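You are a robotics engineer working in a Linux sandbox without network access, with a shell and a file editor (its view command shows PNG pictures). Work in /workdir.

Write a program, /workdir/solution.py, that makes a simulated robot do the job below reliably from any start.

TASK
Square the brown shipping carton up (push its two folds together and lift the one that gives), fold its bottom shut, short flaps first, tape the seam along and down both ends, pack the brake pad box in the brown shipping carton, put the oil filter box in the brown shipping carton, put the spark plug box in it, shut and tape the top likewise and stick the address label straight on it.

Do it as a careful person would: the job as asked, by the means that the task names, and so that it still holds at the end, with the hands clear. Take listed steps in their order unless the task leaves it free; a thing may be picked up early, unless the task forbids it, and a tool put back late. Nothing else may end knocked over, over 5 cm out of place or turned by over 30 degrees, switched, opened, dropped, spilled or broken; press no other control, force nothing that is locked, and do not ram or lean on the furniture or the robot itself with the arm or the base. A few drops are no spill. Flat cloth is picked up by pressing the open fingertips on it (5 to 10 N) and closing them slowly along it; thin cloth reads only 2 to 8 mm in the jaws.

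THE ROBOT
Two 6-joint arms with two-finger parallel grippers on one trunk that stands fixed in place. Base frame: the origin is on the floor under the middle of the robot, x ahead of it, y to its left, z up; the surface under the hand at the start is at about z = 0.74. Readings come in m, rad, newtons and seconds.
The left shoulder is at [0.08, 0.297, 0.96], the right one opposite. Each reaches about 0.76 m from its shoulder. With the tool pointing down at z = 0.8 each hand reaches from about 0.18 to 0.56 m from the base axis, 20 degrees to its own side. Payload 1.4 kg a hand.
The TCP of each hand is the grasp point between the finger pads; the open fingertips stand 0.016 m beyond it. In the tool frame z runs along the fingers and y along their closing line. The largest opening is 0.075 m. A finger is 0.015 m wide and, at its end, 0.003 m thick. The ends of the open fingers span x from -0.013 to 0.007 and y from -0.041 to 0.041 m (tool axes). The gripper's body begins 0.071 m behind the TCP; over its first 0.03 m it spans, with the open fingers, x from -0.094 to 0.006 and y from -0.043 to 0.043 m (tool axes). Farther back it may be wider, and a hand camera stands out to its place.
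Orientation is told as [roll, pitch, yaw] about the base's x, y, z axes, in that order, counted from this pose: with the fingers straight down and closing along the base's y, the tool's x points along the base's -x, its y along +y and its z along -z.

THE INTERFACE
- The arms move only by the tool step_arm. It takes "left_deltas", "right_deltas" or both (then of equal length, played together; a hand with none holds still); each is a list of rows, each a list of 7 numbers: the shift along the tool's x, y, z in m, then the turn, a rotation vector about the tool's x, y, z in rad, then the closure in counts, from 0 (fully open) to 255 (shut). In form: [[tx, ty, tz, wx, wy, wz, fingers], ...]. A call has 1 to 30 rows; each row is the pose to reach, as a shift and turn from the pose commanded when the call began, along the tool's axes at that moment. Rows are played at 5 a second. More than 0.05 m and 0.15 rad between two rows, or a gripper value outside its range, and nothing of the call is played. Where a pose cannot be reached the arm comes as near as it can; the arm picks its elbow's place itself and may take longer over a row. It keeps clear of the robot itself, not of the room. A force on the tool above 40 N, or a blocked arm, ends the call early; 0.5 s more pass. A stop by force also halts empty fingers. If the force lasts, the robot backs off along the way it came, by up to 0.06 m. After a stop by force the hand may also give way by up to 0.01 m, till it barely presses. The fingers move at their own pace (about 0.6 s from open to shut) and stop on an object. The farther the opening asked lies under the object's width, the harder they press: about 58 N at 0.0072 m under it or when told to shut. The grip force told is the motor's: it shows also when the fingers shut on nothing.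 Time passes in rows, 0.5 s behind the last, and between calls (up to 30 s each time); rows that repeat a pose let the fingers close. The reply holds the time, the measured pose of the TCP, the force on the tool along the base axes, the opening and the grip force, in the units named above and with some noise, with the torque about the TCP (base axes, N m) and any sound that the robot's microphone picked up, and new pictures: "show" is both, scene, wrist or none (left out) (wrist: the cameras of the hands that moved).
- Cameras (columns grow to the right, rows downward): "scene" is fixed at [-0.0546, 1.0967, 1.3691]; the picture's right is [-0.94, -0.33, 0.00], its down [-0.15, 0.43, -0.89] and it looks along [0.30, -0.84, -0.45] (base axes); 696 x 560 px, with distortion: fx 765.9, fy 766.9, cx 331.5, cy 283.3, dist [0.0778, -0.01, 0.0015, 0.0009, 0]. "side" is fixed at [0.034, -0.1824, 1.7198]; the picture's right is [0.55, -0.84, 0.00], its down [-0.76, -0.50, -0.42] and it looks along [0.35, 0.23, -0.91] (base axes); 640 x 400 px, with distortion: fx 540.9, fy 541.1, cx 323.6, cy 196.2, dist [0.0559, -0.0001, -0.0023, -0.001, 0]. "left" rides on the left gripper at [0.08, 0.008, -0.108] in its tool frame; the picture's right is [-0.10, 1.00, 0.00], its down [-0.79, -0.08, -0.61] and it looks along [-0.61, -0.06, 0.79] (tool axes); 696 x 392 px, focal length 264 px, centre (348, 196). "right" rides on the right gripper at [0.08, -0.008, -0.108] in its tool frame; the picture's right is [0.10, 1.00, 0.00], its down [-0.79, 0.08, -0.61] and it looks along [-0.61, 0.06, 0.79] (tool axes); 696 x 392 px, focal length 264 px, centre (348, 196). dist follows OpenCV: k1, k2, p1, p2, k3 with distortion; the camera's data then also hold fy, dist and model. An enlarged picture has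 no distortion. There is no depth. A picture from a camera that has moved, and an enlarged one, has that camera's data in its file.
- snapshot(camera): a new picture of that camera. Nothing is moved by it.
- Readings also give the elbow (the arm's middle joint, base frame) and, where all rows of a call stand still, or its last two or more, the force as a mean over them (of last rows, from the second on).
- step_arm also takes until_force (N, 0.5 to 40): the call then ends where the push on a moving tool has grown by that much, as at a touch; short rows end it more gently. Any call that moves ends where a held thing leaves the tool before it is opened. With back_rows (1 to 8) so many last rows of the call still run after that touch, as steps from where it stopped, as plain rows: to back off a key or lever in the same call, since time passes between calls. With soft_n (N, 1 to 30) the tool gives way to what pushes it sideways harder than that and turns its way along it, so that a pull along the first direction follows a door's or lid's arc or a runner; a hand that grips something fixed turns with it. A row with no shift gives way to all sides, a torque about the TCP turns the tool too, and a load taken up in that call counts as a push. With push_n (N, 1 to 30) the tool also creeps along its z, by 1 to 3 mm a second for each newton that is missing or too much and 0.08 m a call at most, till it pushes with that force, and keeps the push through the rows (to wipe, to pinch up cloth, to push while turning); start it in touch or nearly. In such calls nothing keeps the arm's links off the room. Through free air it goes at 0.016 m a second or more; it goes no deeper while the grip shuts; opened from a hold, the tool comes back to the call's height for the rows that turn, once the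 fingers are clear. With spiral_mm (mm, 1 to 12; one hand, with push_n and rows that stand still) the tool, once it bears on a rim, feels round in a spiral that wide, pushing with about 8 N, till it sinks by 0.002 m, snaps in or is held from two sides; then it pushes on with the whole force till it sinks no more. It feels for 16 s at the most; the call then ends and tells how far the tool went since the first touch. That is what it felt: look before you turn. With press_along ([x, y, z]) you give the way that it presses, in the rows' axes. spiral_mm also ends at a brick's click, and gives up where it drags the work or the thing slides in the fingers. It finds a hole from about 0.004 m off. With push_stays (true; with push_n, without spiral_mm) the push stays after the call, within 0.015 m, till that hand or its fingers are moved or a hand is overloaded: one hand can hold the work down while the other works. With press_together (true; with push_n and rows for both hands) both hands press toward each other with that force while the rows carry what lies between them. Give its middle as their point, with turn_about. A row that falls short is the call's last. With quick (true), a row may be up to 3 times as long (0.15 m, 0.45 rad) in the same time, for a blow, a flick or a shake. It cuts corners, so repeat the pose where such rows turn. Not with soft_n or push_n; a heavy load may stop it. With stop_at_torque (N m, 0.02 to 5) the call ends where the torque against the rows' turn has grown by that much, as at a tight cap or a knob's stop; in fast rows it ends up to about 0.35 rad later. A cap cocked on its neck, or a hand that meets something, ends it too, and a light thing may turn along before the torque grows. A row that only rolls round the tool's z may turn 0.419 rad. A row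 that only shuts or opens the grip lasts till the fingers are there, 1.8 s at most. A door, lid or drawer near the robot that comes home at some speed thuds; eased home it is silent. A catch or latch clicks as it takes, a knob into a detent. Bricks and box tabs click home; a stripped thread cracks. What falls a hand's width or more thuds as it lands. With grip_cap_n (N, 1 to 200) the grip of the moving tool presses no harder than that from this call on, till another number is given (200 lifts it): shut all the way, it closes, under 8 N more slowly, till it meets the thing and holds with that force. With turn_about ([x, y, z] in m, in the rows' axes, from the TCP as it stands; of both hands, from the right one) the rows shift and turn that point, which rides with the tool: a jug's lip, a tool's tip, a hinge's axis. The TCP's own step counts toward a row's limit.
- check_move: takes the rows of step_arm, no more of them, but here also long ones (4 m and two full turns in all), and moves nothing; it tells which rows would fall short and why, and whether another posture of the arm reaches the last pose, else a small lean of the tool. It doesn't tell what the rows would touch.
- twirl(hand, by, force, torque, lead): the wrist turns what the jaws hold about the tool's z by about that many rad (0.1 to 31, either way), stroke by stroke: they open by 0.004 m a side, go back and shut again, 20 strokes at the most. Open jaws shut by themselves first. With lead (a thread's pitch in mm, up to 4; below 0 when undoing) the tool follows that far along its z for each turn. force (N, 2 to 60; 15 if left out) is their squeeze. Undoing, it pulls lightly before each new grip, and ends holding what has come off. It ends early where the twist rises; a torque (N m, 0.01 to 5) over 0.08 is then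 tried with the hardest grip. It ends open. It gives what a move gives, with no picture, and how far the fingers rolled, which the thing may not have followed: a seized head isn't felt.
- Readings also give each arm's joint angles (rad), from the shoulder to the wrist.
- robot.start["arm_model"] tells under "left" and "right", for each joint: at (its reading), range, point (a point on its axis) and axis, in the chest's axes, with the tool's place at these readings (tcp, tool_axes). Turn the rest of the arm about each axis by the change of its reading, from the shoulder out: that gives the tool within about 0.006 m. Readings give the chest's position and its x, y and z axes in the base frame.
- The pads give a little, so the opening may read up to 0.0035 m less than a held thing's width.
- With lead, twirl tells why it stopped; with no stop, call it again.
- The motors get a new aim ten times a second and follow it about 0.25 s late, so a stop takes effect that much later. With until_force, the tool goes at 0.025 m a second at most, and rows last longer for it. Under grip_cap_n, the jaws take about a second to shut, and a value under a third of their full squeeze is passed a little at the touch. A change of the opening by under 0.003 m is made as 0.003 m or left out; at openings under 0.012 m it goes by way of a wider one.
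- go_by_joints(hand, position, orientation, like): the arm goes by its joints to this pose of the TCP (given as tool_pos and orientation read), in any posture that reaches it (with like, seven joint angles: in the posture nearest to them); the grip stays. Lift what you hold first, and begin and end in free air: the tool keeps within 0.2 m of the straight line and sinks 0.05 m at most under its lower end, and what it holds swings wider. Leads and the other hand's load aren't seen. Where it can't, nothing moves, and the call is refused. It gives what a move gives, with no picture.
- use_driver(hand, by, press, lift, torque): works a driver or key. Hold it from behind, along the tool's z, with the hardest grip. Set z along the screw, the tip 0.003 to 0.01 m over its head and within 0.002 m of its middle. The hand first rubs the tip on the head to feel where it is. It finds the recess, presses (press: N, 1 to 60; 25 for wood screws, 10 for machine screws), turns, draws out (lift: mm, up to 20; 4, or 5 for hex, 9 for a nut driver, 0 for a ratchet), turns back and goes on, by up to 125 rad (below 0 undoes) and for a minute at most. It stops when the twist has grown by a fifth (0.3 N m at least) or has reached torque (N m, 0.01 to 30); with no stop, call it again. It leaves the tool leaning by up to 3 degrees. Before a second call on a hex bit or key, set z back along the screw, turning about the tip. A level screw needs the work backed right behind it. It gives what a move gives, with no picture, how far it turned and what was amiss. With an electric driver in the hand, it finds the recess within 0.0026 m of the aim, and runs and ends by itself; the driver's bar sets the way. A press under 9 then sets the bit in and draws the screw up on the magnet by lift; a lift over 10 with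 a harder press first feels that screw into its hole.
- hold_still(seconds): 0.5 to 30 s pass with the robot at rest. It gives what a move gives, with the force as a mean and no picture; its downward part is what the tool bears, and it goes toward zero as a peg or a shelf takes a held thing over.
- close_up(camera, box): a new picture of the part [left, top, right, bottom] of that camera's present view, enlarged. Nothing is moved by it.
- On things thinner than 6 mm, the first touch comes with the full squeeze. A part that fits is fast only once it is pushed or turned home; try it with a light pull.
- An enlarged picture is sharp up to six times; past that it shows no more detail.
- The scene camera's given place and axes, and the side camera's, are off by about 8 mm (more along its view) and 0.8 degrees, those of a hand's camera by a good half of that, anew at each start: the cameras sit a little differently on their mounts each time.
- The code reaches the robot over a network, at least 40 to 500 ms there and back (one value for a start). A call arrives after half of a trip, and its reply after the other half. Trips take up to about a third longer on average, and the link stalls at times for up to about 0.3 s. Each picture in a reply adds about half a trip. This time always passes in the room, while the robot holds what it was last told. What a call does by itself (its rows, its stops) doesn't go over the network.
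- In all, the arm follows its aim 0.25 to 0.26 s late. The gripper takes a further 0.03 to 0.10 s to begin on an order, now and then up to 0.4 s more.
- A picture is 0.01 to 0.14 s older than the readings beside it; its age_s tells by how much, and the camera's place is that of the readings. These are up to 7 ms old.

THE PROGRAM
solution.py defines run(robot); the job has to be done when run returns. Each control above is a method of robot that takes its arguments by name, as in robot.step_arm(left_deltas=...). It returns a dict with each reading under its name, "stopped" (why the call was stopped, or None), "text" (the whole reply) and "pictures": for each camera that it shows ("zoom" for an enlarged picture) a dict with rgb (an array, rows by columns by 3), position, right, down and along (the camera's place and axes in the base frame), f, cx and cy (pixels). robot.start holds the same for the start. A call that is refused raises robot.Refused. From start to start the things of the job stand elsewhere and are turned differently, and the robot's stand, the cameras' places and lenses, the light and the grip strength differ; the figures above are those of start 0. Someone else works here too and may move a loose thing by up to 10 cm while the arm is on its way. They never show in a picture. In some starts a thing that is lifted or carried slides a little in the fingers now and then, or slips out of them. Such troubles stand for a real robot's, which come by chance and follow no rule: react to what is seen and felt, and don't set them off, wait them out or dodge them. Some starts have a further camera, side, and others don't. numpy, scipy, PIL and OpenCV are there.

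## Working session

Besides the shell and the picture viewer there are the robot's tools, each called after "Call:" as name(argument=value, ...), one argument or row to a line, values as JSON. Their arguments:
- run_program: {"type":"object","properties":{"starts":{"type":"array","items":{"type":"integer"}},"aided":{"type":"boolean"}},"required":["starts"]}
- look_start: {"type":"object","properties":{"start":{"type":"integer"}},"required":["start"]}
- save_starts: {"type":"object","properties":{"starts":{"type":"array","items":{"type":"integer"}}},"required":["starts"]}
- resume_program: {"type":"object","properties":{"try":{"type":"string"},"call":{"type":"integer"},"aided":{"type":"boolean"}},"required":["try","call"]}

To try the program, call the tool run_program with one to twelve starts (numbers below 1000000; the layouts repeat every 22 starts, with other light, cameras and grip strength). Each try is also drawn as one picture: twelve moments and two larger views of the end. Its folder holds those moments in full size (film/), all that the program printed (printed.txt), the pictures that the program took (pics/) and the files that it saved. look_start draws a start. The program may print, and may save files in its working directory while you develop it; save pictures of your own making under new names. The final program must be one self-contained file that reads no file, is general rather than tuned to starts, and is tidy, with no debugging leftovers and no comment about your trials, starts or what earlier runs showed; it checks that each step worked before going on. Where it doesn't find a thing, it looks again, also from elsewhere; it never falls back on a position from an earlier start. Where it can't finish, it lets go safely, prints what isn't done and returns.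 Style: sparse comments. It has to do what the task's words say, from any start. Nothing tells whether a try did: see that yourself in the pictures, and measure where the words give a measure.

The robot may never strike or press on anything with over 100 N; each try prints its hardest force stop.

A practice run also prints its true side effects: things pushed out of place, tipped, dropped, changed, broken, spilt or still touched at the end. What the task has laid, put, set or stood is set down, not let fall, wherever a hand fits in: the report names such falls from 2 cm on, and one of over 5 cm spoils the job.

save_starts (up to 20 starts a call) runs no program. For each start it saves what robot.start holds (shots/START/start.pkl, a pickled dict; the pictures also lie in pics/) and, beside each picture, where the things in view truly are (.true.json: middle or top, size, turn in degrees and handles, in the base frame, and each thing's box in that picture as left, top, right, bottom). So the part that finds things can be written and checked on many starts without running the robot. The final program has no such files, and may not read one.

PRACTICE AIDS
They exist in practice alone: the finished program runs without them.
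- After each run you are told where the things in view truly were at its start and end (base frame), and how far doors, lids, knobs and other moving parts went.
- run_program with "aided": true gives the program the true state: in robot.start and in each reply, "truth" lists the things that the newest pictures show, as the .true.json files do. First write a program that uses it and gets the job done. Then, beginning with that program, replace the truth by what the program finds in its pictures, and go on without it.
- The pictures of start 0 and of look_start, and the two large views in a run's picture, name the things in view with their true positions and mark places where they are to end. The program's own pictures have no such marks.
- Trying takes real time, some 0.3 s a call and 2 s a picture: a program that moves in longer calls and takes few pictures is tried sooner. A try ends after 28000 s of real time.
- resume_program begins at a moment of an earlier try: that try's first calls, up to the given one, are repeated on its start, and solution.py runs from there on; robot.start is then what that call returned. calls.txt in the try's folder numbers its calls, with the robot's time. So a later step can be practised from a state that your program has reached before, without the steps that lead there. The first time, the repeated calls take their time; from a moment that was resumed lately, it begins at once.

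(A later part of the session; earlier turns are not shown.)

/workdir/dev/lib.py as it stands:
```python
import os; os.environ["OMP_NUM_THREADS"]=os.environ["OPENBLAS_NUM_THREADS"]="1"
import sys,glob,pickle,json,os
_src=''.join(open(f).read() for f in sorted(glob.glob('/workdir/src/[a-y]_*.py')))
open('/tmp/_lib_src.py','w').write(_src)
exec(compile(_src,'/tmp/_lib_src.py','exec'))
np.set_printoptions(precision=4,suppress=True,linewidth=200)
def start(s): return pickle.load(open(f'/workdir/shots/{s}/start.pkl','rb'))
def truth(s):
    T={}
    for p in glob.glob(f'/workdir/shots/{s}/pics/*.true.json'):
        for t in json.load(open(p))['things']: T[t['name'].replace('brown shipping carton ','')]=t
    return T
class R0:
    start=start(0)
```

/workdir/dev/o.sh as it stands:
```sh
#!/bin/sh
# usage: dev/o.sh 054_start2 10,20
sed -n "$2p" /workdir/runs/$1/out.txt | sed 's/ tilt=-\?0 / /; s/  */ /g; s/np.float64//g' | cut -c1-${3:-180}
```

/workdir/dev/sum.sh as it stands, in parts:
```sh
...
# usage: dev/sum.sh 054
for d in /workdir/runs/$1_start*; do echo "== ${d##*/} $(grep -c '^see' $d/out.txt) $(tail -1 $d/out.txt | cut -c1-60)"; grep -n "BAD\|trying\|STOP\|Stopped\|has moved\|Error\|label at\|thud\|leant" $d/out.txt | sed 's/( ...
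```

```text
truly, parts that move: brown shipping carton left bottom flap turns from 90 (shut) to 0 (open) degrees: 0 at the start, 0 to 152.9 on the way, 89.9 at the end; brown shipping carton front bottom flap turns from 90 (shut) to 0 (open) degrees: 0 at the start, 0 to 90.3 on the way, 90.2 at the end; brown shipping carton left wall turns from 90 (shut) to 0 (open) degrees: 2 at the start, 2 to 135 on the way, 87.4 at the end; brown shipping carton back bottom flap turns from 90 (shut) to 0 (open) degrees: 0 at the start, 0 to 90.3 on the way, 90.2 at the end; brown shipping carton left top flap turns from 90 (shut) to 0 (open) degrees: 0 at the start, -47.9 to 0 on the way, -24.2 at the end; brown shipping carton right bottom flap turns from 90 (shut) to 0 (open) degrees: -0 at the start, -0 to 148.7 on the way, 89.9 at the end; brown shipping carton back wall turns from 90 (shut) to 0 (open) degrees: 178 at the start, 45 to 178 on the way, 92.6 at the end; brown shipping carton front top flap turns from 90 (shut) to 0 (open) degrees: 0 at the start, 0 to 3.3 on the way, 0.7 at the end
[('23_move', 643)] MARK 23_move 643 t 868.7

start 19: the program ran to its end; ended at 1424 s after 860 calls; force stops 0; side effects: none; picture: runs/062_start19/film.png
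truly, at the start (base frame, m): brown shipping carton middle [0.499, -0.122, 0.742], turned -70.0 degrees; brake pad box middle [0.48, 0.065, 0.754], turned 175.0 degrees; brown shipping carton inside top [0.457, -0.137, 0.818], turned -70.0 degrees; oil filter box middle [0.694, 0.119, 0.761], turned -124.0 degrees; spark plug box middle [0.532, 0.154, 0.752], turned 86.0 degrees; address label middle [0.568, -0.441, 0.815], turned -114.0 degrees; brown shipping carton front bottom flap middle [0.416, -0.152, 0.742], turned to 0.0 degrees (shut 90.0, open 0.0); brown shipping carton left bottom flap middle [0.409, -0.123, 0.748], turned to 0.0 degrees (shut 90.0, open 0.0); brown shipping carton back bottom flap middle [0.467, -0.293, 0.751], turned to 0.0 degrees (shut 90.0, open 0.0); brown shipping carton right bottom flap middle [0.481, -0.32, 0.744], turned to -0.0 degrees (shut 90.0, open 0.0); brown shipping carton left wall middle [0.489, -0.094, 0.748], turned to 2.0 degrees (shut 90.0, open 0.0); brown shipping carton back wall middle [0.55, -0.263, 0.751], turned to 178.0 degrees (shut 90.0, open 0.0); brown shipping carton right wall middle [0.561, -0.291, 0.744], turned to 2.0 degrees (shut 90.0, open 0.0); brown shipping carton left top flap middle [0.569, -0.065, 0.748], turned to 0.0 degrees (shut 90.0, open 0.0); brown shipping carton front top flap middle [0.583, -0.092, 0.742], turned to 0.0 degrees (shut 90.0, open 0.0); brown shipping carton back top flap middle [0.634, -0.233, 0.751], turned to 0.0 degrees (shut 90.0, open 0.0)
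truly, at the end (base frame, m): brown shipping carton middle [0.507, 0.023, 0.792], turned -91.0 degrees; address label middle [0.403, 0.026, 0.845], turned -1.0 degrees; brown shipping carton left wall middle [0.432, 0.128, 0.792], turned to 87.4 degrees (shut 90.0, open 0.0); brown shipping carton left top flap middle [0.433, 0.09, 0.839], turned to 90.0 degrees (shut 90.0, open 0.0); label feeder middle [0.591, -0.452, 0.777], turned -114.0 degrees; brown shipping carton back top flap middle [0.391, 0.019, 0.843], turned to 90.3 degrees (shut 90.0, open 0.0); brown shipping carton right wall middle [0.427, -0.086, 0.792], turned to 87.4 degrees (shut 90.0, open 0.0); brown shipping carton back wall middle [0.353, 0.02, 0.792], turned to 92.6 degrees (shut 90.0, open 0.0); brown shipping carton right top flap middle [0.427, -0.048, 0.839], turned to 90.0 degrees (shut 90.0, open 0.0); brown shipping carton front top flap middle [0.468, 0.023, 0.843], turned to 90.2 degrees (shut 90.0, open 0.0); red tape gun middle [0.511, -0.639, 0.769], turned -3.0 degrees; brown shipping carton back bottom flap middle [0.391, 0.019, 0.742], turned to 90.0 degrees (shut 90.0, open 0.0)
truly, parts that move: brown shipping carton front bottom flap turns from 90 (shut) to 0 (open) degrees: 0 at the start, -1.7 to 90.3 on the way, 90 at the end; brown shipping carton left bottom flap turns from 90 (shut) to 0 (open) degrees: 0 at the start, 0 to 153 on the way, 89.7 at the end; brown shipping carton back bottom flap turns from 90 (shut) to 0 (open) degrees: 0 at the start, -1.5 to 90.3 on the way, 90 at the end; brown shipping carton right bottom flap turns from 90 (shut) to 0 (open) degrees: -0 at the start, -0 to 152.7 on the way, 89.7 at the end; brown shipping carton left wall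 turns from 90 (shut) to 0 (open) degrees: 2 at the start, 2 to 135 on the way, 87.4 at the end; brown shipping carton back wall turns from 90 (shut) to 0 (open) degrees: 178 at the start, 45 to 178 on the way, 92.6 at the end; brown shipping carton right wall turns from 90 (shut) to 0 (open) degrees: 2 at the start, 2 to 135 on the way, 87.4 at the end; brown shipping carton left top flap turns from 90 (shut) to 0 (open) degrees: 0 at the start, -45.9 to 146.2 on the way, 90 at the end
[('34_stick', 860)] The carton is packed, taped and labelled.

start 24: the program ran to its end; ended at 1061 s after 826 calls; force stops 0; side effects: none; picture: runs/062_start24/film.png
truly, at the start (base frame, m): brown shipping carton middle [0.502, 0.044, 0.742], turned -92.0 degrees; brake pad box middle [0.478, 0.267, 0.754], turned 5.0 degrees; brown shipping carton inside top [0.457, 0.046, 0.818], turned -92.0 degrees; oil filter box middle [0.681, 0.178, 0.761], turned -159.0 degrees; spark plug box middle [0.401, 0.404, 0.752], turned -125.0 degrees; address label middle [0.585, -0.314, 0.815], turned -92.0 degrees; brown shipping carton back bottom flap middle [0.408, -0.103, 0.751], turned to 0.0 degrees (shut 90.0, open 0.0); brown shipping carton right bottom flap middle [0.411, -0.133, 0.744], turned to -0.0 degrees (shut 90.0, open 0.0); brown shipping carton back wall middle [0.497, -0.106, 0.751], turned to 178.0 degrees (shut 90.0, open 0.0); brown shipping carton front bottom flap middle [0.413, 0.047, 0.742], turned to 0.0 degrees (shut 90.0, open 0.0); brown shipping carton left bottom flap middle [0.418, 0.077, 0.748], turned to 0.0 degrees (shut 90.0, open 0.0); brown shipping carton left wall middle [0.503, 0.074, 0.748], turned to 2.0 degrees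 (shut 90.0, open 0.0); brown shipping carton back top flap middle [0.585, -0.109, 0.751], turned to 0.0 degrees (shut 90.0, open 0.0); brown shipping carton front top flap middle [0.59, 0.041, 0.742], turned to 0.0 degrees (shut 90.0, open 0.0); brown shipping carton left top flap middle [0.587, 0.071, 0.748], turned to 0.0 degrees (shut 90.0, open 0.0); label feeder middle [0.611, -0.315, 0.777], turned -92.0 degrees
truly, at the end (base frame, m): brown shipping carton middle [0.495, 0.02, 0.792], turned -92.0 degrees; address label middle [0.39, 0.024, 0.845], turned -2.0 degrees; brown shipping carton left wall middle [0.422, 0.126, 0.792], turned to 87.7 degrees (shut 90.0, open 0.0); brown shipping carton left top flap middle [0.422, 0.088, 0.839], turned to 90.0 degrees (shut 90.0, open 0.0); red tape gun middle [0.519, -0.439, 0.769], turned -2.0 degrees; brown shipping carton back top flap middle [0.38, 0.018, 0.843], turned to 90.3 degrees (shut 90.0, open 0.0); brown shipping carton right wall middle [0.415, -0.087, 0.792], turned to 87.7 degrees (shut 90.0, open 0.0); label feeder middle [0.611, -0.315, 0.777], turned -92.0 degrees; brown shipping carton back wall middle [0.342, 0.019, 0.792], turned to 92.3 degrees (shut 90.0, open 0.0); brown shipping carton right top flap middle [0.415, -0.049, 0.839], turned to 90.0 degrees (shut 90.0, open 0.0); brown shipping carton front top flap middle [0.457, 0.021, 0.843], turned to 90.2 degrees (shut 90.0, open 0.0); brown shipping carton back bottom flap middle [0.38, 0.018, 0.742], turned to 90.0 degrees (shut 90.0, open 0.0)
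truly, parts that move: brown shipping carton back bottom flap turns from 90 (shut) to 0 (open) degrees: 0 at the start, 0 to 90.3 on the way, 90 at the end; brown shipping carton right bottom flap turns from 90 (shut) to 0 (open) degrees: -0 at the start, -0 to 146.9 on the way, 89.7 at the end; brown shipping carton back wall turns from 90 (shut) to 0 (open) degrees: 178 at the start, 45 to 178 on the way, 92.3 at the end; brown shipping carton front bottom flap turns from 90 (shut) to 0 (open) degrees: 0 at the start, 0 to 90.3 on the way, 90 at the end; brown shipping carton left bottom flap turns from 90 (shut) to 0 (open) degrees: 0 at the start, 0 to 155.4 on the way, 89.7 at the end; brown shipping carton left wall turns from 90 (shut) to 0 (open) degrees: 2 at the start, 2 to 135 on the way, 87.7 at the end; brown shipping carton back top flap turns from 90 (shut) to 0 (open) degrees: 0 at the start, -0.9 to 90.3 on the way, 90.3 at the end; brown shipping carton front top flap turns from 90 (shut) to 0 (open) degrees: 0 at the start, -9.4 to 90.3 on the way, 90.2 at the end
[('34_stick', 826)] The carton is packed, taped and labelled.

start 38: the program ran to its end; ended at 487 s after 328 calls; force stops 0; side effects: order back bottom is still touched; order front bottom is still touched; order gun is still touched; picture: runs/062_start38/film.png
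truly, at the start (base frame, m): brown shipping carton middle [0.418, 0.034, 0.742], turned -76.0 degrees; brake pad box middle [0.39, 0.229, 0.754], turned 144.0 degrees; brown shipping carton inside top [0.375, 0.023, 0.818], turned -76.0 degrees; oil filter box middle [0.636, -0.092, 0.761], turned 138.0 degrees; spark plug box middle [0.594, 0.152, 0.752], turned -113.0 degrees; address label middle [0.505, -0.283, 0.815], turned -91.0 degrees; brown shipping carton left bottom flap middle [0.328, 0.043, 0.748], turned to 0.0 degrees (shut 90.0, open 0.0); brown shipping carton left wall middle [0.41, 0.063, 0.748], turned to 2.0 degrees (shut 90.0, open 0.0); brown shipping carton front bottom flap middle [0.332, 0.012, 0.742], turned to 0.0 degrees (shut 90.0, open 0.0); brown shipping carton back bottom flap middle [0.369, -0.133, 0.751], turned to 0.0 degrees (shut 90.0, open 0.0); brown shipping carton left top flap middle [0.493, 0.084, 0.748], turned to 0.0 degrees (shut 90.0, open 0.0); brown shipping carton front top flap middle [0.504, 0.056, 0.742], turned to 0.0 degrees (shut 90.0, open 0.0); brown shipping carton back wall middle [0.455, -0.111, 0.751], turned to 178.0 degrees (shut 90.0, open 0.0); brown shipping carton back top flap middle [0.541, -0.089, 0.751], turned to 0.0 degrees (shut 90.0, open 0.0); label feeder middle [0.531, -0.283, 0.777], turned -91.0 degrees
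truly, at the end (base frame, m): brown shipping carton middle [0.363, -0.118, 0.866], turned -44.0 degrees; brake pad box middle [0.366, 0.394, 0.754], turned 92.0 degrees; brown shipping carton inside top [0.415, -0.062, 0.911], turned -44.0 degrees; oil filter box middle [0.472, 0.413, 0.761], turned -90.0 degrees; spark plug box middle [0.377, 0.524, 0.752], turned 0.0 degrees; address label middle [0.505, -0.283, 0.815], turned -91.0 degrees; brown shipping carton left bottom flap middle [0.367, -0.018, 0.913], turned to 90.2 degrees (shut 90.0, open 0.0); brown shipping carton left wall middle [0.34, 0.009, 0.866], turned to 87.4 degrees (shut 90.0, open 0.0); brown shipping carton front bottom flap middle [0.389, -0.09, 0.917], turned to 90.3 degrees (shut 90.0, open 0.0); red tape gun middle [0.595, -0.189, 1.014], turned 47.0 degrees; brown shipping carton back bottom flap middle [0.447, -0.039, 0.917], turned to 90.3 degrees (shut 90.0, open 0.0); brown shipping carton back wall middle [0.473, -0.011, 0.866], turned to 92.6 degrees (shut 90.0, open 0.0); brown shipping carton right bottom flap middle [0.469, -0.111, 0.913], turned to 90.0 degrees (shut 90.0, open 0.0); brown shipping carton left top flap middle [0.34, 0.009, 0.782], turned to 0.0 degrees (shut 90.0, open 0.0); brown shipping carton front top flap middle [0.363, -0.117, 0.778], turned to 1.9 degrees (shut 90.0, open 0.0); brown shipping carton back top flap middle [0.473, -0.011, 0.778], turned to 0.5 degrees (shut 90.0, open 0.0)
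truly, parts that move: brown shipping carton left bottom flap turns from 90 (shut) to 0 (open) degrees: 0 at the start, 0 to 153.3 on the way, 90.2 at the end; brown shipping carton left wall turns from 90 (shut) to 0 (open) degrees: 2 at the start, 2 to 135 on the way, 87.4 at the end; brown shipping carton front bottom flap turns from 90 (shut) to 0 (open) degrees: 0 at the start, 0 to 90.3 on the way, 90.3 at the end; brown shipping carton back bottom flap turns from 90 (shut) to 0 (open) degrees: 0 at the start, 0 to 90.3 on the way, 90.3 at the end; brown shipping carton left top flap turns from 90 (shut) to 0 (open) degrees: 0 at the start, 0 to 0 on the way, 0 at the end; brown shipping carton front top flap turns from 90 (shut) to 0 (open) degrees: 0 at the start, -0.9 to 4.3 on the way, 1.9 at the end; brown shipping carton back wall turns from 90 (shut) to 0 (open) degrees: 178 at the start, 45 to 178 on the way, 92.6 at the end; brown shipping carton back top flap turns from 90 (shut) to 0 (open) degrees: 0 at the start, 0 to 4.7 on the way, 0.5 at the end
[('12_place', 295)]                  ~~~~~~~~~~~^^
  File "solution.py", line 824, in confirmed
    found, visible = self.seen.sum(0)
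                     ^^^^^^^^^
AttributeError: 'Thing' object has no attribute 'seen'

start 57: the program ran to its end; ended at 1204 s after 840 calls; force stops 0; side effects: none; picture: runs/062_start57/film.png
truly, at the start (base frame, m): brown shipping carton middle [0.36, -0.004, 0.742], turned -79.0 degrees; brake pad box middle [0.609, 0.14, 0.754], turned 154.0 degrees; brown shipping carton inside top [0.316, -0.013, 0.818], turned -79.0 degrees; oil filter box middle [0.461, 0.182, 0.761], turned 164.0 degrees; spark plug box middle [0.383, 0.281, 0.752], turned 52.0 degrees; address label middle [0.421, -0.406, 0.815], turned -84.0 degrees; brown shipping carton back bottom flap middle [0.3, -0.168, 0.751], turned to 0.0 degrees (shut 90.0, open 0.0); brown shipping carton back wall middle [0.387, -0.152, 0.751], turned to 178.0 degrees (shut 90.0, open 0.0); brown shipping carton left wall middle [0.354, 0.025, 0.748], turned to 2.0 degrees (shut 90.0, open 0.0); brown shipping carton left bottom flap middle [0.271, 0.009, 0.748], turned to 0.0 degrees (shut 90.0, open 0.0); brown shipping carton front bottom flap middle [0.272, -0.021, 0.742], turned to 0.0 degrees (shut 90.0, open 0.0); brown shipping carton left top flap middle [0.437, 0.041, 0.748], turned to 0.0 degrees (shut 90.0, open 0.0); brown shipping carton back top flap middle [0.475, -0.135, 0.751], turned to 0.0 degrees (shut 90.0, open 0.0); brown shipping carton front top flap middle [0.447, 0.012, 0.742], turned to 0.0 degrees (shut 90.0, open 0.0); label feeder middle [0.446, -0.403, 0.777], turned -84.0 degrees
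truly, at the end (base frame, m): brown shipping carton middle [0.468, 0.019, 0.792], turned -92.0 degrees; address label middle [0.362, 0.024, 0.845], turned -1.0 degrees; label feeder middle [0.447, -0.403, 0.777], turned -84.0 degrees; brown shipping carton left wall middle [0.395, 0.126, 0.792], turned to 87.6 degrees (shut 90.0, open 0.0); brown shipping carton left top flap middle [0.395, 0.088, 0.839], turned to 90.0 degrees (shut 90.0, open 0.0); red tape gun middle [0.485, -0.574, 0.769], turned 1.0 degrees; brown shipping carton back top flap middle [0.352, 0.018, 0.843], turned to 90.3 degrees (shut 90.0, open 0.0); brown shipping carton right wall middle [0.387, -0.088, 0.792], turned to 87.6 degrees (shut 90.0, open 0.0); brown shipping carton front top flap middle [0.43, 0.021, 0.843], turned to 90.2 degrees (shut 90.0, open 0.0); brown shipping carton right top flap middle [0.387, -0.049, 0.839], turned to 90.0 degrees (shut 90.0, open 0.0); brown shipping carton back wall middle [0.314, 0.019, 0.792], turned to 92.4 degrees (shut 90.0, open 0.0); brown shipping carton front bottom flap middle [0.43, 0.021, 0.742], turned to 90.0 degrees (shut 90.0, open 0.0)
truly, parts that move: brown shipping carton back bottom flap turns from 90 (shut) to 0 (open) degrees: 0 at the start, 0 to 90.3 on the way, 90 at the end; brown shipping carton back wall turns from 90 (shut) to 0 (open) degrees: 178 at the start, 45 to 178 on the way, 92.4 at the end; brown shipping carton left wall turns from 90 (shut) to 0 (open) degrees: 2 at the start, 2 to 135 on the way, 87.6 at the end; brown shipping carton left bottom flap turns from 90 (shut) to 0 (open) degrees: 0 at the start, 0 to 149.4 on the way, 89.7 at the end; brown shipping carton front bottom flap turns from 90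 (shut) to 0 (open) degrees: 0 at the start, 0 to 90.3 on the way, 90 at the end; brown shipping carton left top flap turns from 90 (shut) to 0 (open) degrees: 0 at the start, -42.5 to 146.2 on the way, 90 at the end; brown shipping carton back top flap turns from 90 (shut) to 0 (open) degrees: 0 at the start, -0.6 to 90.3 on the way, 90.3 at the end; brown shipping carton front top flap turns from 90 (shut) to 0 (open) degrees: 0 at the start, -8.8 to 90.3 on the way, 90.2 at the end
[('34_stick', 840)] The carton is packed, taped and labelled.

start 53: the program ran to its end; ended at 1450 s after 1013 calls; force stops 0; side effects: none; picture: runs/062_start53/film.png
truly, at the start (base frame, m): brown shipping carton middle [0.376, -0.032, 0.742], turned -92.0 degrees; brake pad box middle [0.375, 0.159, 0.754], turned 140.0 degrees; brown shipping carton inside top [0.332, -0.031, 0.818], turned -92.0 degrees; oil filter box middle [0.536, 0.102, 0.761], turned 113.0 degrees; spark plug box middle [0.498, 0.316, 0.752], turned 149.0 degrees; address label middle [0.501, -0.386, 0.815], turned -91.0 degrees; brown shipping carton back wall middle [0.371, -0.182, 0.751], turned to 178.0 degrees (shut 90.0, open 0.0); brown shipping carton back top flap middle [0.46, -0.185, 0.751], turned to 0.0 degrees (shut 90.0, open 0.0); brown shipping carton back bottom flap middle [0.282, -0.179, 0.751], turned to 0.0 degrees (shut 90.0, open 0.0); brown shipping carton left wall middle [0.377, -0.002, 0.748], turned to 2.0 degrees (shut 90.0, open 0.0); brown shipping carton front top flap middle [0.465, -0.035, 0.742], turned to 0.0 degrees (shut 90.0, open 0.0); brown shipping carton front bottom flap middle [0.288, -0.029, 0.742], turned to 0.0 degrees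 (shut 90.0, open 0.0); brown shipping carton left top flap middle [0.462, -0.005, 0.748], turned to 0.0 degrees (shut 90.0, open 0.0); brown shipping carton left bottom flap middle [0.293, 0.001, 0.748], turned to 0.0 degrees (shut 90.0, open 0.0); label feeder middle [0.527, -0.387, 0.777], turned -91.0 degrees; red tape gun middle [0.447, -0.532, 0.769], turned 1.0 degrees
truly, at the end (base frame, m): brown shipping carton middle [0.494, 0.005, 0.792], turned -34.0 degrees; address label middle [0.501, -0.386, 0.815], turned -91.0 degrees; red tape gun middle [0.446, -0.534, 0.769], turned 1.0 degrees; label feeder middle [0.527, -0.387, 0.777], turned -91.0 degrees; brown shipping carton back wall middle [0.413, -0.126, 0.792], turned to 92.5 degrees (shut 90.0, open 0.0); brown shipping carton back top flap middle [0.434, -0.094, 0.843], turned to 90.3 degrees (shut 90.0, open 0.0); brown shipping carton right top flap middle [0.51, -0.1, 0.839], turned to 90.0 degrees (shut 90.0, open 0.0); brown shipping carton left top flap middle [0.397, -0.021, 0.839], turned to 90.0 degrees (shut 90.0, open 0.0); brown shipping carton right wall middle [0.542, -0.12, 0.792], turned to 87.5 degrees (shut 90.0, open 0.0); brown shipping carton left wall middle [0.365, -0.001, 0.792], turned to 87.5 degrees (shut 90.0, open 0.0); brown shipping carton front top flap middle [0.472, -0.027, 0.843], turned to 90.3 degrees (shut 90.0, open 0.0)
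truly, parts that move: brown shipping carton back wall turns from 90 (shut) to 0 (open) degrees: 178 at the start, 45 to 178 on the way, 92.5 at the end; brown shipping carton back top flap turns from 90 (shut) to 0 (open) degrees: 0 at the start, -0.1 to 90.3 on the way, 90.3 at the end; brown shipping carton back bottom flap turns from 90 (shut) to 0 (open) degrees: 0 at the start, 0 to 90.3 on the way, 90 at the end; brown shipping carton left wall turns from 90 (shut) to 0 (open) degrees: 2 at the start, 2 to 135 on the way, 87.5 at the end; brown shipping carton front top flap turns from 90 (shut) to 0 (open) degrees: 0 at the start, -10.4 to 90.3 on the way, 90.3 at the end; brown shipping carton front bottom flap turns from 90 (shut) to 0 (open) degrees: 0 at the start, 0 to 90.3 on the way, 90 at the end; brown shipping carton left top flap turns from 90 (shut) to 0 (open) degrees: 0 at the start, -40.8 to 146.2 on the way, 90 at the end; brown shipping carton left bottom flap turns from 90 (shut) to 0 (open) degrees: 0 at the start, 0 to 153 on the way, 89.8 at the end
[('38_move', 1012)] MARK 38_move 1012 t 1446.2

start 55: the program ran to its end; ended at 1468 s after 1035 calls; force stops 0; side effects: none; picture: runs/062_start55/film.png
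truly, at the start (base frame, m): brown shipping carton middle [0.522, -0.08, 0.742], turned -90.0 degrees; brake pad box middle [0.494, 0.118, 0.754], turned -90.0 degrees; brown shipping carton inside top [0.478, -0.08, 0.818], turned -90.0 degrees; oil filter box middle [0.705, 0.173, 0.761], turned -176.0 degrees; spark plug box middle [0.573, 0.159, 0.752], turned -102.0 degrees; address label middle [0.638, -0.426, 0.815], turned -94.0 degrees; brown shipping carton front bottom flap middle [0.434, -0.08, 0.742], turned to 0.0 degrees (shut 90.0, open 0.0); brown shipping carton back bottom flap middle [0.432, -0.23, 0.751], turned to 0.0 degrees (shut 90.0, open 0.0); brown shipping carton left bottom flap middle [0.438, -0.05, 0.748], turned to 0.0 degrees (shut 90.0, open 0.0); brown shipping carton right bottom flap middle [0.436, -0.26, 0.744], turned to -0.0 degrees (shut 90.0, open 0.0); brown shipping carton left wall middle [0.523, -0.05, 0.748], turned to 2.0 degrees (shut 90.0, open 0.0); brown shipping carton back wall middle [0.521, -0.23, 0.751], turned to 178.0 degrees (shut 90.0, open 0.0); brown shipping carton right wall middle [0.521, -0.261, 0.744], turned to 2.0 degrees (shut 90.0, open 0.0); brown shipping carton left top flap middle [0.608, -0.051, 0.748], turned to 0.0 degrees (shut 90.0, open 0.0); brown shipping carton front top flap middle [0.611, -0.081, 0.742], turned to 0.0 degrees (shut 90.0, open 0.0); brown shipping carton back top flap middle [0.61, -0.231, 0.751], turned to 0.0 degrees (shut 90.0, open 0.0)
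truly, at the end (base frame, m): brown shipping carton middle [0.504, 0.039, 0.792], turned -92.0 degrees; address label middle [0.4, 0.042, 0.845], turned -2.0 degrees; brown shipping carton left wall middle [0.432, 0.146, 0.792], turned to 87.4 degrees (shut 90.0, open 0.0); brown shipping carton left top flap middle [0.432, 0.107, 0.839], turned to 90.0 degrees (shut 90.0, open 0.0); brown shipping carton back top flap middle [0.389, 0.037, 0.843], turned to 90.3 degrees (shut 90.0, open 0.0); brown shipping carton back wall middle [0.351, 0.039, 0.792], turned to 92.6 degrees (shut 90.0, open 0.0); brown shipping carton front top flap middle [0.466, 0.041, 0.843], turned to 90.2 degrees (shut 90.0, open 0.0); brown shipping carton right wall middle [0.423, -0.068, 0.792], turned to 87.4 degrees (shut 90.0, open 0.0); brown shipping carton back bottom flap middle [0.389, 0.037, 0.742], turned to 90.0 degrees (shut 90.0, open 0.0); brown shipping carton right top flap middle [0.423, -0.03, 0.839], turned to 90.0 degrees (shut 90.0, open 0.0); label feeder middle [0.664, -0.428, 0.777], turned -94.0 degrees
truly, parts that move: brown shipping carton front bottom flap turns from 90 (shut) to 0 (open) degrees: 0 at the start, -1.6 to 90.4 on the way, 90 at the end; brown shipping carton back bottom flap turns from 90 (shut) to 0 (open) degrees: 0 at the start, -1.5 to 90.3 on the way, 90 at the end; brown shipping carton left bottom flap turns from 90 (shut) to 0 (open) degrees: 0 at the start, 0 to 157 on the way, 89.7 at the end; brown shipping carton right bottom flap turns from 90 (shut) to 0 (open) degrees: -0 at the start, -0.1 to 146 on the way, 89.7 at the end; brown shipping carton left wall turns from 90 (shut) to 0 (open) degrees: 2 at the start, 2 to 135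 on the way, 87.4 at the end; brown shipping carton back wall turns from 90 (shut) to 0 (open) degrees: 178 at the start, 45 to 178 on the way, 92.6 at the end; brown shipping carton right wall turns from 90 (shut) to 0 (open) degrees: 2 at the start, 2 to 135 on the way, 87.4 at the end; brown shipping carton left top flap turns from 90 (shut) to 0 (open) degrees: 0 at the start, -53.8 to 146.3 on the way, 90 at the end
[('40_stick', 1035)] The carton is packed, taped and labelled.

start 58: the program ran to its end; ended at 1327 s after 944 calls; force stops 0; side effects: none; picture: runs/062_start58/film.png
truly, at the start (base frame, m): brown shipping carton middle [0.303, -0.039, 0.742], turned -87.0 degrees; brake pad box middle [0.304, 0.163, 0.754], turned 123.0 degrees; brown shipping carton inside top [0.259, -0.041, 0.818], turned -87.0 degrees; oil filter box middle [0.45, 0.183, 0.761], turned -128.0 degrees; spark plug box middle [0.322, 0.319, 0.752], turned -81.0 degrees; address label middle [0.386, -0.36, 0.815], turned -107.0 degrees; brown shipping carton back wall middle [0.311, -0.188, 0.751], turned to 178.0 degrees (shut 90.0, open 0.0); brown shipping carton left wall middle [0.302, -0.009, 0.748], turned to 2.0 degrees (shut 90.0, open 0.0); brown shipping carton front top flap middle [0.392, -0.034, 0.742], turned to 0.0 degrees (shut 90.0, open 0.0); brown shipping carton back top flap middle [0.4, -0.184, 0.751], turned to 0.0 degrees (shut 90.0, open 0.0); brown shipping carton left top flap middle [0.387, -0.004, 0.748], turned to 0.0 degrees (shut 90.0, open 0.0); brown shipping carton front bottom flap middle [0.215, -0.043, 0.742], turned to 0.0 degrees (shut 90.0, open 0.0); brown shipping carton back bottom flap middle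 [0.222, -0.193, 0.751], turned to 0.0 degrees (shut 90.0, open 0.0); brown shipping carton left bottom flap middle [0.217, -0.013, 0.748], turned to 0.0 degrees (shut 90.0, open 0.0); label feeder middle [0.411, -0.368, 0.777], turned -107.0 degrees; leaflet middle [0.656, -0.208, 0.873], turned -94.0 degrees
truly, at the end (base frame, m): brown shipping carton middle [0.464, 0.017, 0.792], turned -92.0 degrees; address label middle [0.363, 0.021, 0.845], turned -2.0 degrees; label feeder middle [0.411, -0.368, 0.777], turned -107.0 degrees; red tape gun middle [0.406, -0.536, 0.769], turned -5.0 degrees; brown shipping carton left wall middle [0.391, 0.123, 0.792], turned to 87.6 degrees (shut 90.0, open 0.0); brown shipping carton left top flap middle [0.391, 0.085, 0.839], turned to 90.0 degrees (shut 90.0, open 0.0); brown shipping carton right wall middle [0.384, -0.09, 0.792], turned to 87.6 degrees (shut 90.0, open 0.0); brown shipping carton back top flap middle [0.349, 0.015, 0.843], turned to 90.3 degrees (shut 90.0, open 0.0); brown shipping carton right top flap middle [0.384, -0.052, 0.839], turned to 90.0 degrees (shut 90.0, open 0.0); brown shipping carton front top flap middle [0.426, 0.018, 0.843], turned to 90.2 degrees (shut 90.0, open 0.0); brown shipping carton back wall middle [0.311, 0.016, 0.792], turned to 92.4 degrees (shut 90.0, open 0.0); leaflet middle [0.661, -0.208, 0.873], turned -95.0 degrees
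truly, parts that move: brown shipping carton back wall turns from 90 (shut) to 0 (open) degrees: 178 at the start, 45 to 178 on the way, 92.4 at the end; brown shipping carton left wall turns from 90 (shut) to 0 (open) degrees: 2 at the start, 2 to 135 on the way, 87.6 at the end; brown shipping carton front top flap turns from 90 (shut) to 0 (open) degrees: 0 at the start, -7.9 to 90.3 on the way, 90.2 at the end; brown shipping carton back top flap turns from 90 (shut) to 0 (open) degrees: 0 at the start, 0 to 90.3 on the way, 90.3 at the end; brown shipping carton left top flap turns from 90 (shut) to 0 (open) degrees: 0 at the start, -38.1 to 146.2 on the way, 90 at the end; brown shipping carton front bottom flap turns from 90 (shut) to 0 (open) degrees: 0 at the start, 0 to 90.3 on the way, 90 at the end; brown shipping carton back bottom flap turns from 90 (shut) to 0 (open) degrees: 0 at the start, 0 to 90.3 on the way, 90 at the end; brown shipping carton left bottom flap turns from 90 (shut) to 0 (open) degrees: 0 at the start, 0 to 153.5 on the way, 89.7 at the end
[('36_stick', 944)] The carton is packed, taped and labelled.

start 64: the program ran to its end; ended at 1371 s after 970 calls; force stops 0; side effects: none; picture: runs/062_start64/film.png
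truly, at the start (base frame, m): brown shipping carton middle [0.48, -0.097, 0.742], turned -83.0 degrees; brake pad box middle [0.482, 0.136, 0.754], turned 116.0 degrees; brown shipping carton inside top [0.435, -0.103, 0.818], turned -83.0 degrees; oil filter box middle [0.631, 0.068, 0.761], turned 145.0 degrees; spark plug box middle [0.365, 0.106, 0.752], turned 106.0 degrees; address label middle [0.56, -0.412, 0.815], turned -81.0 degrees; brown shipping carton back bottom flap middle [0.409, -0.257, 0.751], turned to 0.0 degrees (shut 90.0, open 0.0); brown shipping carton right bottom flap middle [0.416, -0.286, 0.744], turned to -0.0 degrees (shut 90.0, open 0.0); brown shipping carton front bottom flap middle [0.391, -0.108, 0.742], turned to 0.0 degrees (shut 90.0, open 0.0); brown shipping carton left bottom flap middle [0.392, -0.078, 0.748], turned to 0.0 degrees (shut 90.0, open 0.0); brown shipping carton back wall middle [0.497, -0.246, 0.751], turned to 178.0 degrees (shut 90.0, open 0.0); brown shipping carton right wall middle [0.501, -0.276, 0.744], turned to 2.0 degrees (shut 90.0, open 0.0); brown shipping carton left wall middle [0.476, -0.068, 0.748], turned to 2.0 degrees (shut 90.0, open 0.0); brown shipping carton back top flap middle [0.585, -0.236, 0.751], turned to 0.0 degrees (shut 90.0, open 0.0); brown shipping carton left top flap middle [0.56, -0.058, 0.748], turned to 0.0 degrees (shut 90.0, open 0.0); brown shipping carton front top flap middle [0.568, -0.087, 0.742], turned to 0.0 degrees (shut 90.0, open 0.0)
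truly, at the end (base frame, m): brown shipping carton middle [0.466, 0.019, 0.792], turned -93.0 degrees; address label middle [0.364, 0.021, 0.845], turned -3.0 degrees; brown shipping carton left wall middle [0.394, 0.126, 0.792], turned to 87.6 degrees (shut 90.0, open 0.0); brown shipping carton left top flap middle [0.394, 0.088, 0.839], turned to 90.0 degrees (shut 90.0, open 0.0); label feeder middle [0.586, -0.408, 0.777], turned -81.0 degrees; brown shipping carton back top flap middle [0.351, 0.018, 0.843], turned to 90.3 degrees (shut 90.0, open 0.0); brown shipping carton right wall middle [0.384, -0.087, 0.792], turned to 87.6 degrees (shut 90.0, open 0.0); red tape gun middle [0.536, -0.562, 0.769], turned -3.0 degrees; brown shipping carton right top flap middle [0.385, -0.049, 0.839], turned to 90.0 degrees (shut 90.0, open 0.0); brown shipping carton front top flap middle [0.428, 0.021, 0.843], turned to 90.2 degrees (shut 90.0, open 0.0); brown shipping carton back wall middle [0.313, 0.02, 0.792], turned to 92.4 degrees (shut 90.0, open 0.0); brown shipping carton back bottom flap middle [0.351, 0.018, 0.742], turned to 90.0 degrees (shut 90.0, open 0.0)
truly, parts that move: brown shipping carton back bottom flap turns from 90 (shut) to 0 (open) degrees: 0 at the start, 0 to 90.3 on the way, 90 at the end; brown shipping carton right bottom flap turns from 90 (shut) to 0 (open) degrees: -0 at the start, -0.1 to 148.2 on the way, 89.7 at the end; brown shipping carton front bottom flap turns from 90 (shut) to 0 (open) degrees: 0 at the start, 0 to 90.4 on the way, 90 at the end; brown shipping carton left bottom flap turns from 90 (shut) to 0 (open) degrees: 0 at the start, 0 to 155 on the way, 89.7 at the end; brown shipping carton back wall turns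 from 90 (shut) to 0 (open) degrees: 178 at the start, 45 to 178 on the way, 92.4 at the end; brown shipping carton right wall turns from 90 (shut) to 0 (open) degrees: 2 at the start, 2 to 135 on the way, 87.6 at the end; brown shipping carton left wall turns from 90 (shut) to 0 (open) degrees: 2 at the start, 2 to 135 on the way, 87.6 at the end; brown shipping carton back top flap turns from 90 (shut) to 0 (open) degrees: 0 at the start, 0 to 90.3 on the way, 90.3 at the end
[('38_stick', 970)] The carton is packed, taped and labelled.

start 51: the program ran to its end; ended at 882 s after 662 calls; force stops 0; side effects: none; picture: runs/062_start51/film.png
truly, at the start (base frame, m): brown shipping carton middle [0.399, 0.037, 0.742], turned -96.0 degrees; brake pad box middle [0.581, 0.139, 0.754], turned 126.0 degrees; brown shipping carton inside top [0.355, 0.041, 0.818], turned -96.0 degrees; oil filter box middle [0.457, 0.212, 0.761], turned 88.0 degrees; spark plug box middle [0.576, 0.301, 0.752], turned -115.0 degrees; address label middle [0.486, -0.368, 0.815], turned -84.0 degrees; brown shipping carton back bottom flap middle [0.295, -0.103, 0.751], turned to 0.0 degrees (shut 90.0, open 0.0); brown shipping carton right bottom flap middle [0.296, -0.133, 0.744], turned to -0.0 degrees (shut 90.0, open 0.0); brown shipping carton front bottom flap middle [0.311, 0.046, 0.742], turned to 0.0 degrees (shut 90.0, open 0.0); brown shipping carton back wall middle [0.384, -0.112, 0.751], turned to 178.0 degrees (shut 90.0, open 0.0); brown shipping carton left bottom flap middle [0.318, 0.076, 0.748], turned to 0.0 degrees (shut 90.0, open 0.0); brown shipping carton left wall middle [0.402, 0.067, 0.748], turned to 2.0 degrees (shut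 90.0, open 0.0); brown shipping carton back top flap middle [0.472, -0.122, 0.751], turned to 0.0 degrees (shut 90.0, open 0.0); brown shipping carton front top flap middle [0.488, 0.028, 0.742], turned to 0.0 degrees (shut 90.0, open 0.0); brown shipping carton left top flap middle [0.487, 0.058, 0.748], turned to 0.0 degrees (shut 90.0, open 0.0); label feeder middle [0.512, -0.366, 0.777], turned -84.0 degrees
truly, at the end (base frame, m): brown shipping carton middle [0.469, 0.022, 0.792], turned -90.0 degrees; brake pad box middle [0.362, 0.068, 0.761], turned -89.0 degrees; brown shipping carton inside top [0.392, 0.021, 0.748], turned -90.0 degrees; oil filter box middle [0.425, 0.009, 0.767], turned 0.0 degrees; spark plug box middle [0.615, 0.226, 0.752], turned -103.0 degrees; address label middle [0.486, -0.368, 0.815], turned -84.0 degrees; brown shipping carton left top flap middle [0.39, 0.141, 0.874], turned to -24.6 degrees (shut 90.0, open 0.0); label feeder middle [0.512, -0.366, 0.777], turned -84.0 degrees; brown shipping carton left wall middle [0.391, 0.125, 0.792], turned to 87.4 degrees (shut 90.0, open 0.0); red tape gun middle [0.451, -0.555, 0.769], turned -23.0 degrees; brown shipping carton right top flap middle [0.394, -0.104, 0.874], turned to -23.8 degrees (shut 90.0, open 0.0); brown shipping carton back top flap middle [0.316, 0.014, 0.881], turned to 0.8 degrees (shut 90.0, open 0.0); brown shipping carton left bottom flap middle [0.393, 0.087, 0.746], turned to 89.9 degrees (shut 90.0, open 0.0); brown shipping carton right wall middle [0.393, -0.089, 0.792], turned to 87.4 degrees (shut 90.0, open 0.0); brown shipping carton front top flap middle [0.469, 0.022, 0.881], turned to -1.0 degrees (shut 90.0, open 0.0); brown shipping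 carton back wall middle [0.315, 0.014, 0.792], turned to 92.6 degrees (shut 90.0, open 0.0)
truly, parts that move: brown shipping carton back bottom flap turns from 90 (shut) to 0 (open) degrees: 0 at the start, 0 to 90.3 on the way, 90.2 at the end; brown shipping carton right bottom flap turns from 90 (shut) to 0 (open) degrees: -0 at the start, -0 to 151.4 on the way, 89.9 at the end; brown shipping carton front bottom flap turns from 90 (shut) to 0 (open) degrees: 0 at the start, 0 to 90.3 on the way, 90.2 at the end; brown shipping carton back wall turns from 90 (shut) to 0 (open) degrees: 178 at the start, 45 to 178 on the way, 92.6 at the end; brown shipping carton left bottom flap turns from 90 (shut) to 0 (open) degrees: 0 at the start, 0 to 151.3 on the way, 89.9 at the end; brown shipping carton left wall turns from 90 (shut) to 0 (open) degrees: 2 at the start, 2 to 135 on the way, 87.4 at the end; brown shipping carton back top flap turns from 90 (shut) to 0 (open) degrees: 0 at the start, -0.3 to 4 on the way, 0.8 at the end; brown shipping carton front top flap turns from 90 (shut) to 0 (open) degrees: 0 at the start, -9.5 to 4 on the way, -1 at the end
[('21_move', 661)] MARK 21_move 661 t 873.6
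```

```bash
cd /workdir; for s in 18 53 51; do echo == $s; grep -n "BAD\|trying\|STOP\|Stopped\|has moved\|no path\|not between\|^shift [bos]" runs/062_start$s/out.txt | sed 's/(the readings.*//;s/  */ /g' | cut -c1-125 | awk '{k=$0; sub(/^[0-9]+:/,"",k); if(!(k in s)){s[k]=1; print}}' | head -16; done
```

```text
== 18
21:shift brake pad box left 0 [0.32 0.475 0.74 ]
27:shift oil filter box left 0 [0.32 0.325 0.74 ]
238:the brake pad box is not between the fingers
241:the brake pad box has moved
255:Stopped: could not pack the brake pad box. Not done: pack the goods, fold the top shut, tape the top, put the tape gun ba
== 53
21:shift brake pad box left 0 [0.38 0.375 0.74 ]
27:shift oil filter box left 0 [0.5 0.425 0.74 ]
270: STOP 656 stopped in row 6 (right hand): the held thing left the tool; the commanded pose is now the
271:trying to tape the seam: stopped in row 6 (right hand): the held thing left the tool; the commanded pose is now the measu
329:trying to tape the seam: the tape does not run all the way
389: no path left 0.3s start platform 0.063 goal platform 0.024 slack 0.40
390: no path right 0.3s start gun handle 0.030 goal feeder 0.008 slack 0.14
391: no path left 0.4s start left base 0.152 goal platform 0.024 slack 0.40
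392: no path right 0.4s start gun handle 0.030 goal feeder 0.008 slack 0.14
393: no path left 0.3s start left base 0.152 goal platform 0.024 slack 0.40
394: no path right 0.3s start right base 0.166 goal feeder 0.008 slack 0.14
395:trying to place the carton: no free path for the arms
398: no path left 0.3s start left base 0.163 goal carton left 0.024 slack 0.39
399: no path right 0.3s start right base 0.172 goal feeder 0.009 slack 0.05
400: no path left 0.3s start left base 0.152 goal carton left 0.024 slack 0.39
403: no path right 0.3s start right base 0.166 goal feeder 0.009 slack 0.05
== 51
21:shift brake pad box left 0.2 [0.41 0.375 0.74 ]
23: STOP 63 stopped in row 3 (left hand): the held thing left the tool; the commanded pose is now the 
24:trying to bring the goods to hand: stopped in row 3 (left hand): the held thing left the tool; the commanded pose is now t
31: STOP 87 stopped in row 3 (left hand): the held thing left the tool; the commanded pose is now the 
37:shift brake pad box left 0 [0.41 0.375 0.74 ]
43:shift oil filter box left 0 [0.5 0.425 0.74 ]
229:the spark plug box has moved
232:trying to pack the spark plug box: the jaws missed the spark plug box
244:Stopped: could not pack the spark plug box. Not done: pack the goods, fold the top shut, tape the top, put the tape gun b
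```

```bash
cd /workdir && sh dev/o.sh 062_start18 '234,256' 110; echo; sh dev/o.sh 062_start51 '226,244' 110; cd dev; a=$(grep "MARK.*spread" ../runs/062_start18/out.txt | cut -d' ' -f3); python3 lg.py ../runs/062_start18 $a $((a+45)) left brake oil | grep -v snap | cut -c1-210
```

```text
see 48 #550 carton 0.86 1 0 0 0 0 -1 -1 -1 1 0 0 0 0 2s
MARK 22_spread 550 t 774.8
inside brake pad box 0.0 0.09251471825063078
see 49 #558 brake pad box 0.87 0 2 0 1s
the brake pad box is not between the fingers
inside brake pad box 0.0 0.09251471825063078
see 50 #568 brake pad box 0.67 0 2 0 1s
the brake pad box has moved
inside brake pad box 0.0 0.09251471825063078
see 51 #574 brake pad box 0.86 -1 1 0 1s
the brake pad box is not between the fingers
inside brake pad box 0.0 0.09251471825063078
see 52 #584 brake pad box 0.86 0 1 0 1s
the brake pad box is not between the fingers
inside brake pad box 0.0 0.09251471825063078
see 53 #594 brake pad box 0.86 0 1 0 1s
the brake pad box is not between the fingers
inside brake pad box 0.0 0.09251471825063078
see 54 #603 brake pad box 0.86 0 1 0 1s
the brake pad box is not between the fingers
inside brake pad box 0.0 0.09251471825063078
Stopped: could not pack the brake pad box. Not done: pack the goods, fold the top shut, tape the top, put the 
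see 55 #614 carton 0.87 0 0 0 0 0 0 -1 -1 1 0 0 0 0 2s

MARK 20_pack 542 t 731.3
inside spark plug box 0.0 0.19259882253994953
see 51 #549 spark plug box 0.87 -1 0 0 1s
the spark plug box has moved
inside spark plug box 0.0 0.17157275021026072
see 52 #557 spark plug box 0.76 -2 -1 0 0s
trying to pack the spark plug box: the jaws missed the spark plug box
see 53 #575 carton 0.84 -1 0 0 0 0 1 0 0 0 0 0 0 0 1s
see 53 #575 spark plug box 0.79 -1 1 0 0s
inside spark plug box 0.0 0.16989066442388562
see 54 #583 spark plug box 0.78 -1 -1 0 1s
trying to pack the spark plug box: the jaws missed the spark plug box
see 55 #601 carton 0.85 -1 0 0 0 0 1 0 0 -1 0 0 0 0 2s
inside spark plug box 0.0 0.16989066442388562
see 56 #609 spark plug box 0.77 -1 1 0 1s
trying to pack the spark plug box: the jaws missed the spark plug box
see 57 #627 carton 0.84 -1 0 0 0 0 1 0 0 -1 0 0 0 0 3s
inside spark plug box 0.0 0.16989066442388562
Stopped: could not pack the spark plug box. Not done: pack the goods, fold the top shut, tape the top, put the
551 step t=780.8 n=13 | l tip=[0.322 0.478 0.81 ] e=[ 1  1 -1] F=[-4 -2  1] w=0.0 g=39.9 | brake pad [0.318, 0.473, 0.754] y31.0 t0  | oil filte [0.308, 0.367, 0.761] y-93.0 t0  
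552 step t=782.4 n=3 | l tip=[0.324 0.478 0.81 ] e=[ 2  2 -1] F=[-3 -2  0] w=0.075 g=0.1 | brake pad [0.318, 0.473, 0.754] y31.0 t0  | oil filte [0.308, 0.367, 0.761] y-93.0 t0  
553 step t=783.6 n=2 | l tip=[0.324 0.478 0.81 ] e=[ 2  2 -1] F=[ 3  2 -1] w=0.075 g=0.1 | brake pad [0.318, 0.473, 0.754] y31.0 t0  | oil filte [0.308, 0.367, 0.761] y-93.0 t0  
554 step t=784.6 n=2 | l tip=[0.32  0.476 0.809] e=[-1  0 -2] F=[ 4  3 -1] w=0.075 g=0.1 | brake pad [0.318, 0.473, 0.754] y31.0 t0  | oil filte [0.308, 0.367, 0.761] y-93.0 t0  
559 step t=787.8 n=4 | l tip=[0.317 0.474 0.782] e=[-3 -2 -1] F=[0 0 2] w=0.075 g=0.1 | brake pad [0.367, 0.46, 0.754] y31.0 t0  | oil filte [0.308, 0.367, 0.761] y-93.0 t0  
560 step t=789.5 n=5 | l tip=[0.317 0.474 0.769] e=[-3 -2 16] F=[-1  0 11] w=0.0748 g=0.0 | brake pad [0.367, 0.46, 0.754] y31.0 t0  | oil filte [0.308, 0.367, 0.761] y-93.0 t0  
561 step t=790.8 n=3 | l tip=[0.32  0.476 0.813] e=[0 0 0] F=[ 0  0 -2] w=0.075 g=0.1 | brake pad [0.367, 0.459, 0.754] y31.0 t0  | oil filte [0.308, 0.367, 0.761] y-93.0 t0  
562 step t=791.9 n=2 | l tip=[0.318 0.475 0.814] e=[-2 -1  3] F=[-2 -2  0] w=0.075 g=0.1 | brake pad [0.367, 0.459, 0.754] y31.0 t0  | oil filte [0.308, 0.367, 0.761] y-93.0 t0  
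563 step t=793.0 n=2 | l tip=[0.32  0.477 0.814] e=[0 0 3] F=[-4 -3  1] w=0.075 g=0.0 | brake pad [0.367, 0.459, 0.754] y31.0 t0  | oil filte [0.308, 0.367, 0.761] y-93.0 t0  
564 step t=794.0 n=2 | l tip=[0.32  0.476 0.81 ] e=[ 0  0 -1] F=[-4 -4  1] w=0.075 g=0.1 | brake pad [0.367, 0.459, 0.754] y31.0 t0  | oil filte [0.308, 0.367, 0.761] y-93.0 t0  
569 step t=797.2 n=3 | l tip=[0.371 0.461 0.814] e=[ 1 -1  3] F=[-6 -4  2] w=0.075 g=0.1 | brake pad [0.367, 0.459, 0.754] y31.0 t0  | oil filte [0.308, 0.367, 0.761] y-93.0 t0  
570 step t=798.2 n=2 | l tip=[0.369 0.461 0.81 ] e=[ 0 -1 -1] F=[-6 -2  1] w=0.075 g=0.0 | brake pad [0.367, 0.459, 0.754] y31.0 t0  | oil filte [0.308, 0.367, 0.761] y-93.0 t0  
575 step t=801.4 n=4 | l tip=[0.367 0.46  0.78 ] e=[-2 -2 -3] F=[-2  0  3] w=0.075 g=0.1 | brake pad [0.367, 0.459, 0.754] y31.0 t0  | oil filte [0.308, 0.367, 0.761] y-93.0 t0  
576 step t=803.1 n=5 | l tip=[0.367 0.459 0.765] e=[-2 -3 12] F=[-1  0  9] w=0.0748 g=0.1 | brake pad [0.367, 0.459, 0.754] y31.0 t0  | oil filte [0.308, 0.367, 0.761] y-93.0 t0  
577 step t=804.3 n=3 | l tip=[0.374 0.462 0.809] e=[ 4  0 -4] F=[ 1  0 -2] w=0.075 g=0.1 | brake pad [0.367, 0.459, 0.754] y31.0 t0  | oil filte [0.308, 0.367, 0.761] y-93.0 t0  
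578 step t=805.4 n=2 | l tip=[0.372 0.461 0.809] e=[ 3 -1 -2] F=[3 2 0] w=0.075 g=0.1 | brake pad [0.367, 0.459, 0.754] y31.0 t0  | oil filte [0.308, 0.367, 0.761] y-93.0 t0  
579 step t=806.5 n=2 | l tip=[0.368 0.461 0.807] e=[-1 -1 -4] F=[ 6  4 -1] w=0.075 g=0.0 | brake pad [0.367, 0.459, 0.754] y31.0 t0  | oil filte [0.308, 0.367, 0.761] y-93.0 t0  
580 step t=807.6 n=2 | l tip=[0.369 0.462 0.813] e=[0 1 2] F=[ 0  0 -3] w=0.075 g=0.0 | brake pad [0.367, 0.459, 0.754] y31.0 t0  | oil filte [0.308, 0.367, 0.761] y-93.0 t0  
585 step t=810.8 n=4 | l tip=[0.37  0.463 0.788] e=[0 1 5] F=[-1 -1  2] w=0.075 g=0.1 | brake pad [0.367, 0.459, 0.754] y31.0 t0  | oil filte [0.308, 0.367, 0.761] y-93.0 t0  
586 step t=812.4 n=5 | l tip=[0.37  0.463 0.766] e=[ 0  2 13] F=[1 1 6] w=0.075 g=0.0 | brake pad [0.367, 0.459, 0.754] y31.0 t0  | oil filte [0.308, 0.367, 0.761] y-93.0 t0  
587 step t=813.7 n=3 | l tip=[0.374 0.465 0.818] e=[4 3 5] F=[ 0  0 -2] w=0.075 g=0.1 | brake pad [0.367, 0.459, 0.754] y31.0 t0  | oil filte [0.308, 0.367, 0.761] y-93.0 t0  
588 step t=814.8 n=2 | l tip=[0.374 0.464 0.816] e=[4 2 5] F=[3 1 0] w=0.075 g=0.0 | brake pad [0.367, 0.459, 0.754] y31.0 t0  | oil filte [0.308, 0.367, 0.761] y-93.0 t0  
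589 step t=815.9 n=2 | l tip=[0.37  0.463 0.814] e=[0 1 3] F=[1 0 2] w=0.075 g=0.1 | brake pad [0.367, 0.459, 0.754] y31.0 t0  | oil filte [0.308, 0.367, 0.761] y-93.0 t0  
590 step t=816.9 n=2 | l tip=[0.369 0.461 0.81 ] e=[-1 -1 -1] F=[-5 -3  2] w=0.075 g=0.1 | brake pad [0.367, 0.459, 0.754] y31.0 t0  | oil filte [0.308, 0.367, 0.761] y-93.0 t0  
595 step t=820.0 n=4 | l tip=[0.368 0.461 0.781] e=[-2 -1 -2] F=[0 0 2] w=0.075 g=0.0 | brake pad [0.367, 0.459, 0.754] y31.0 t0  | oil filte [0.308, 0.367, 0.761] y-93.0 t0  
```

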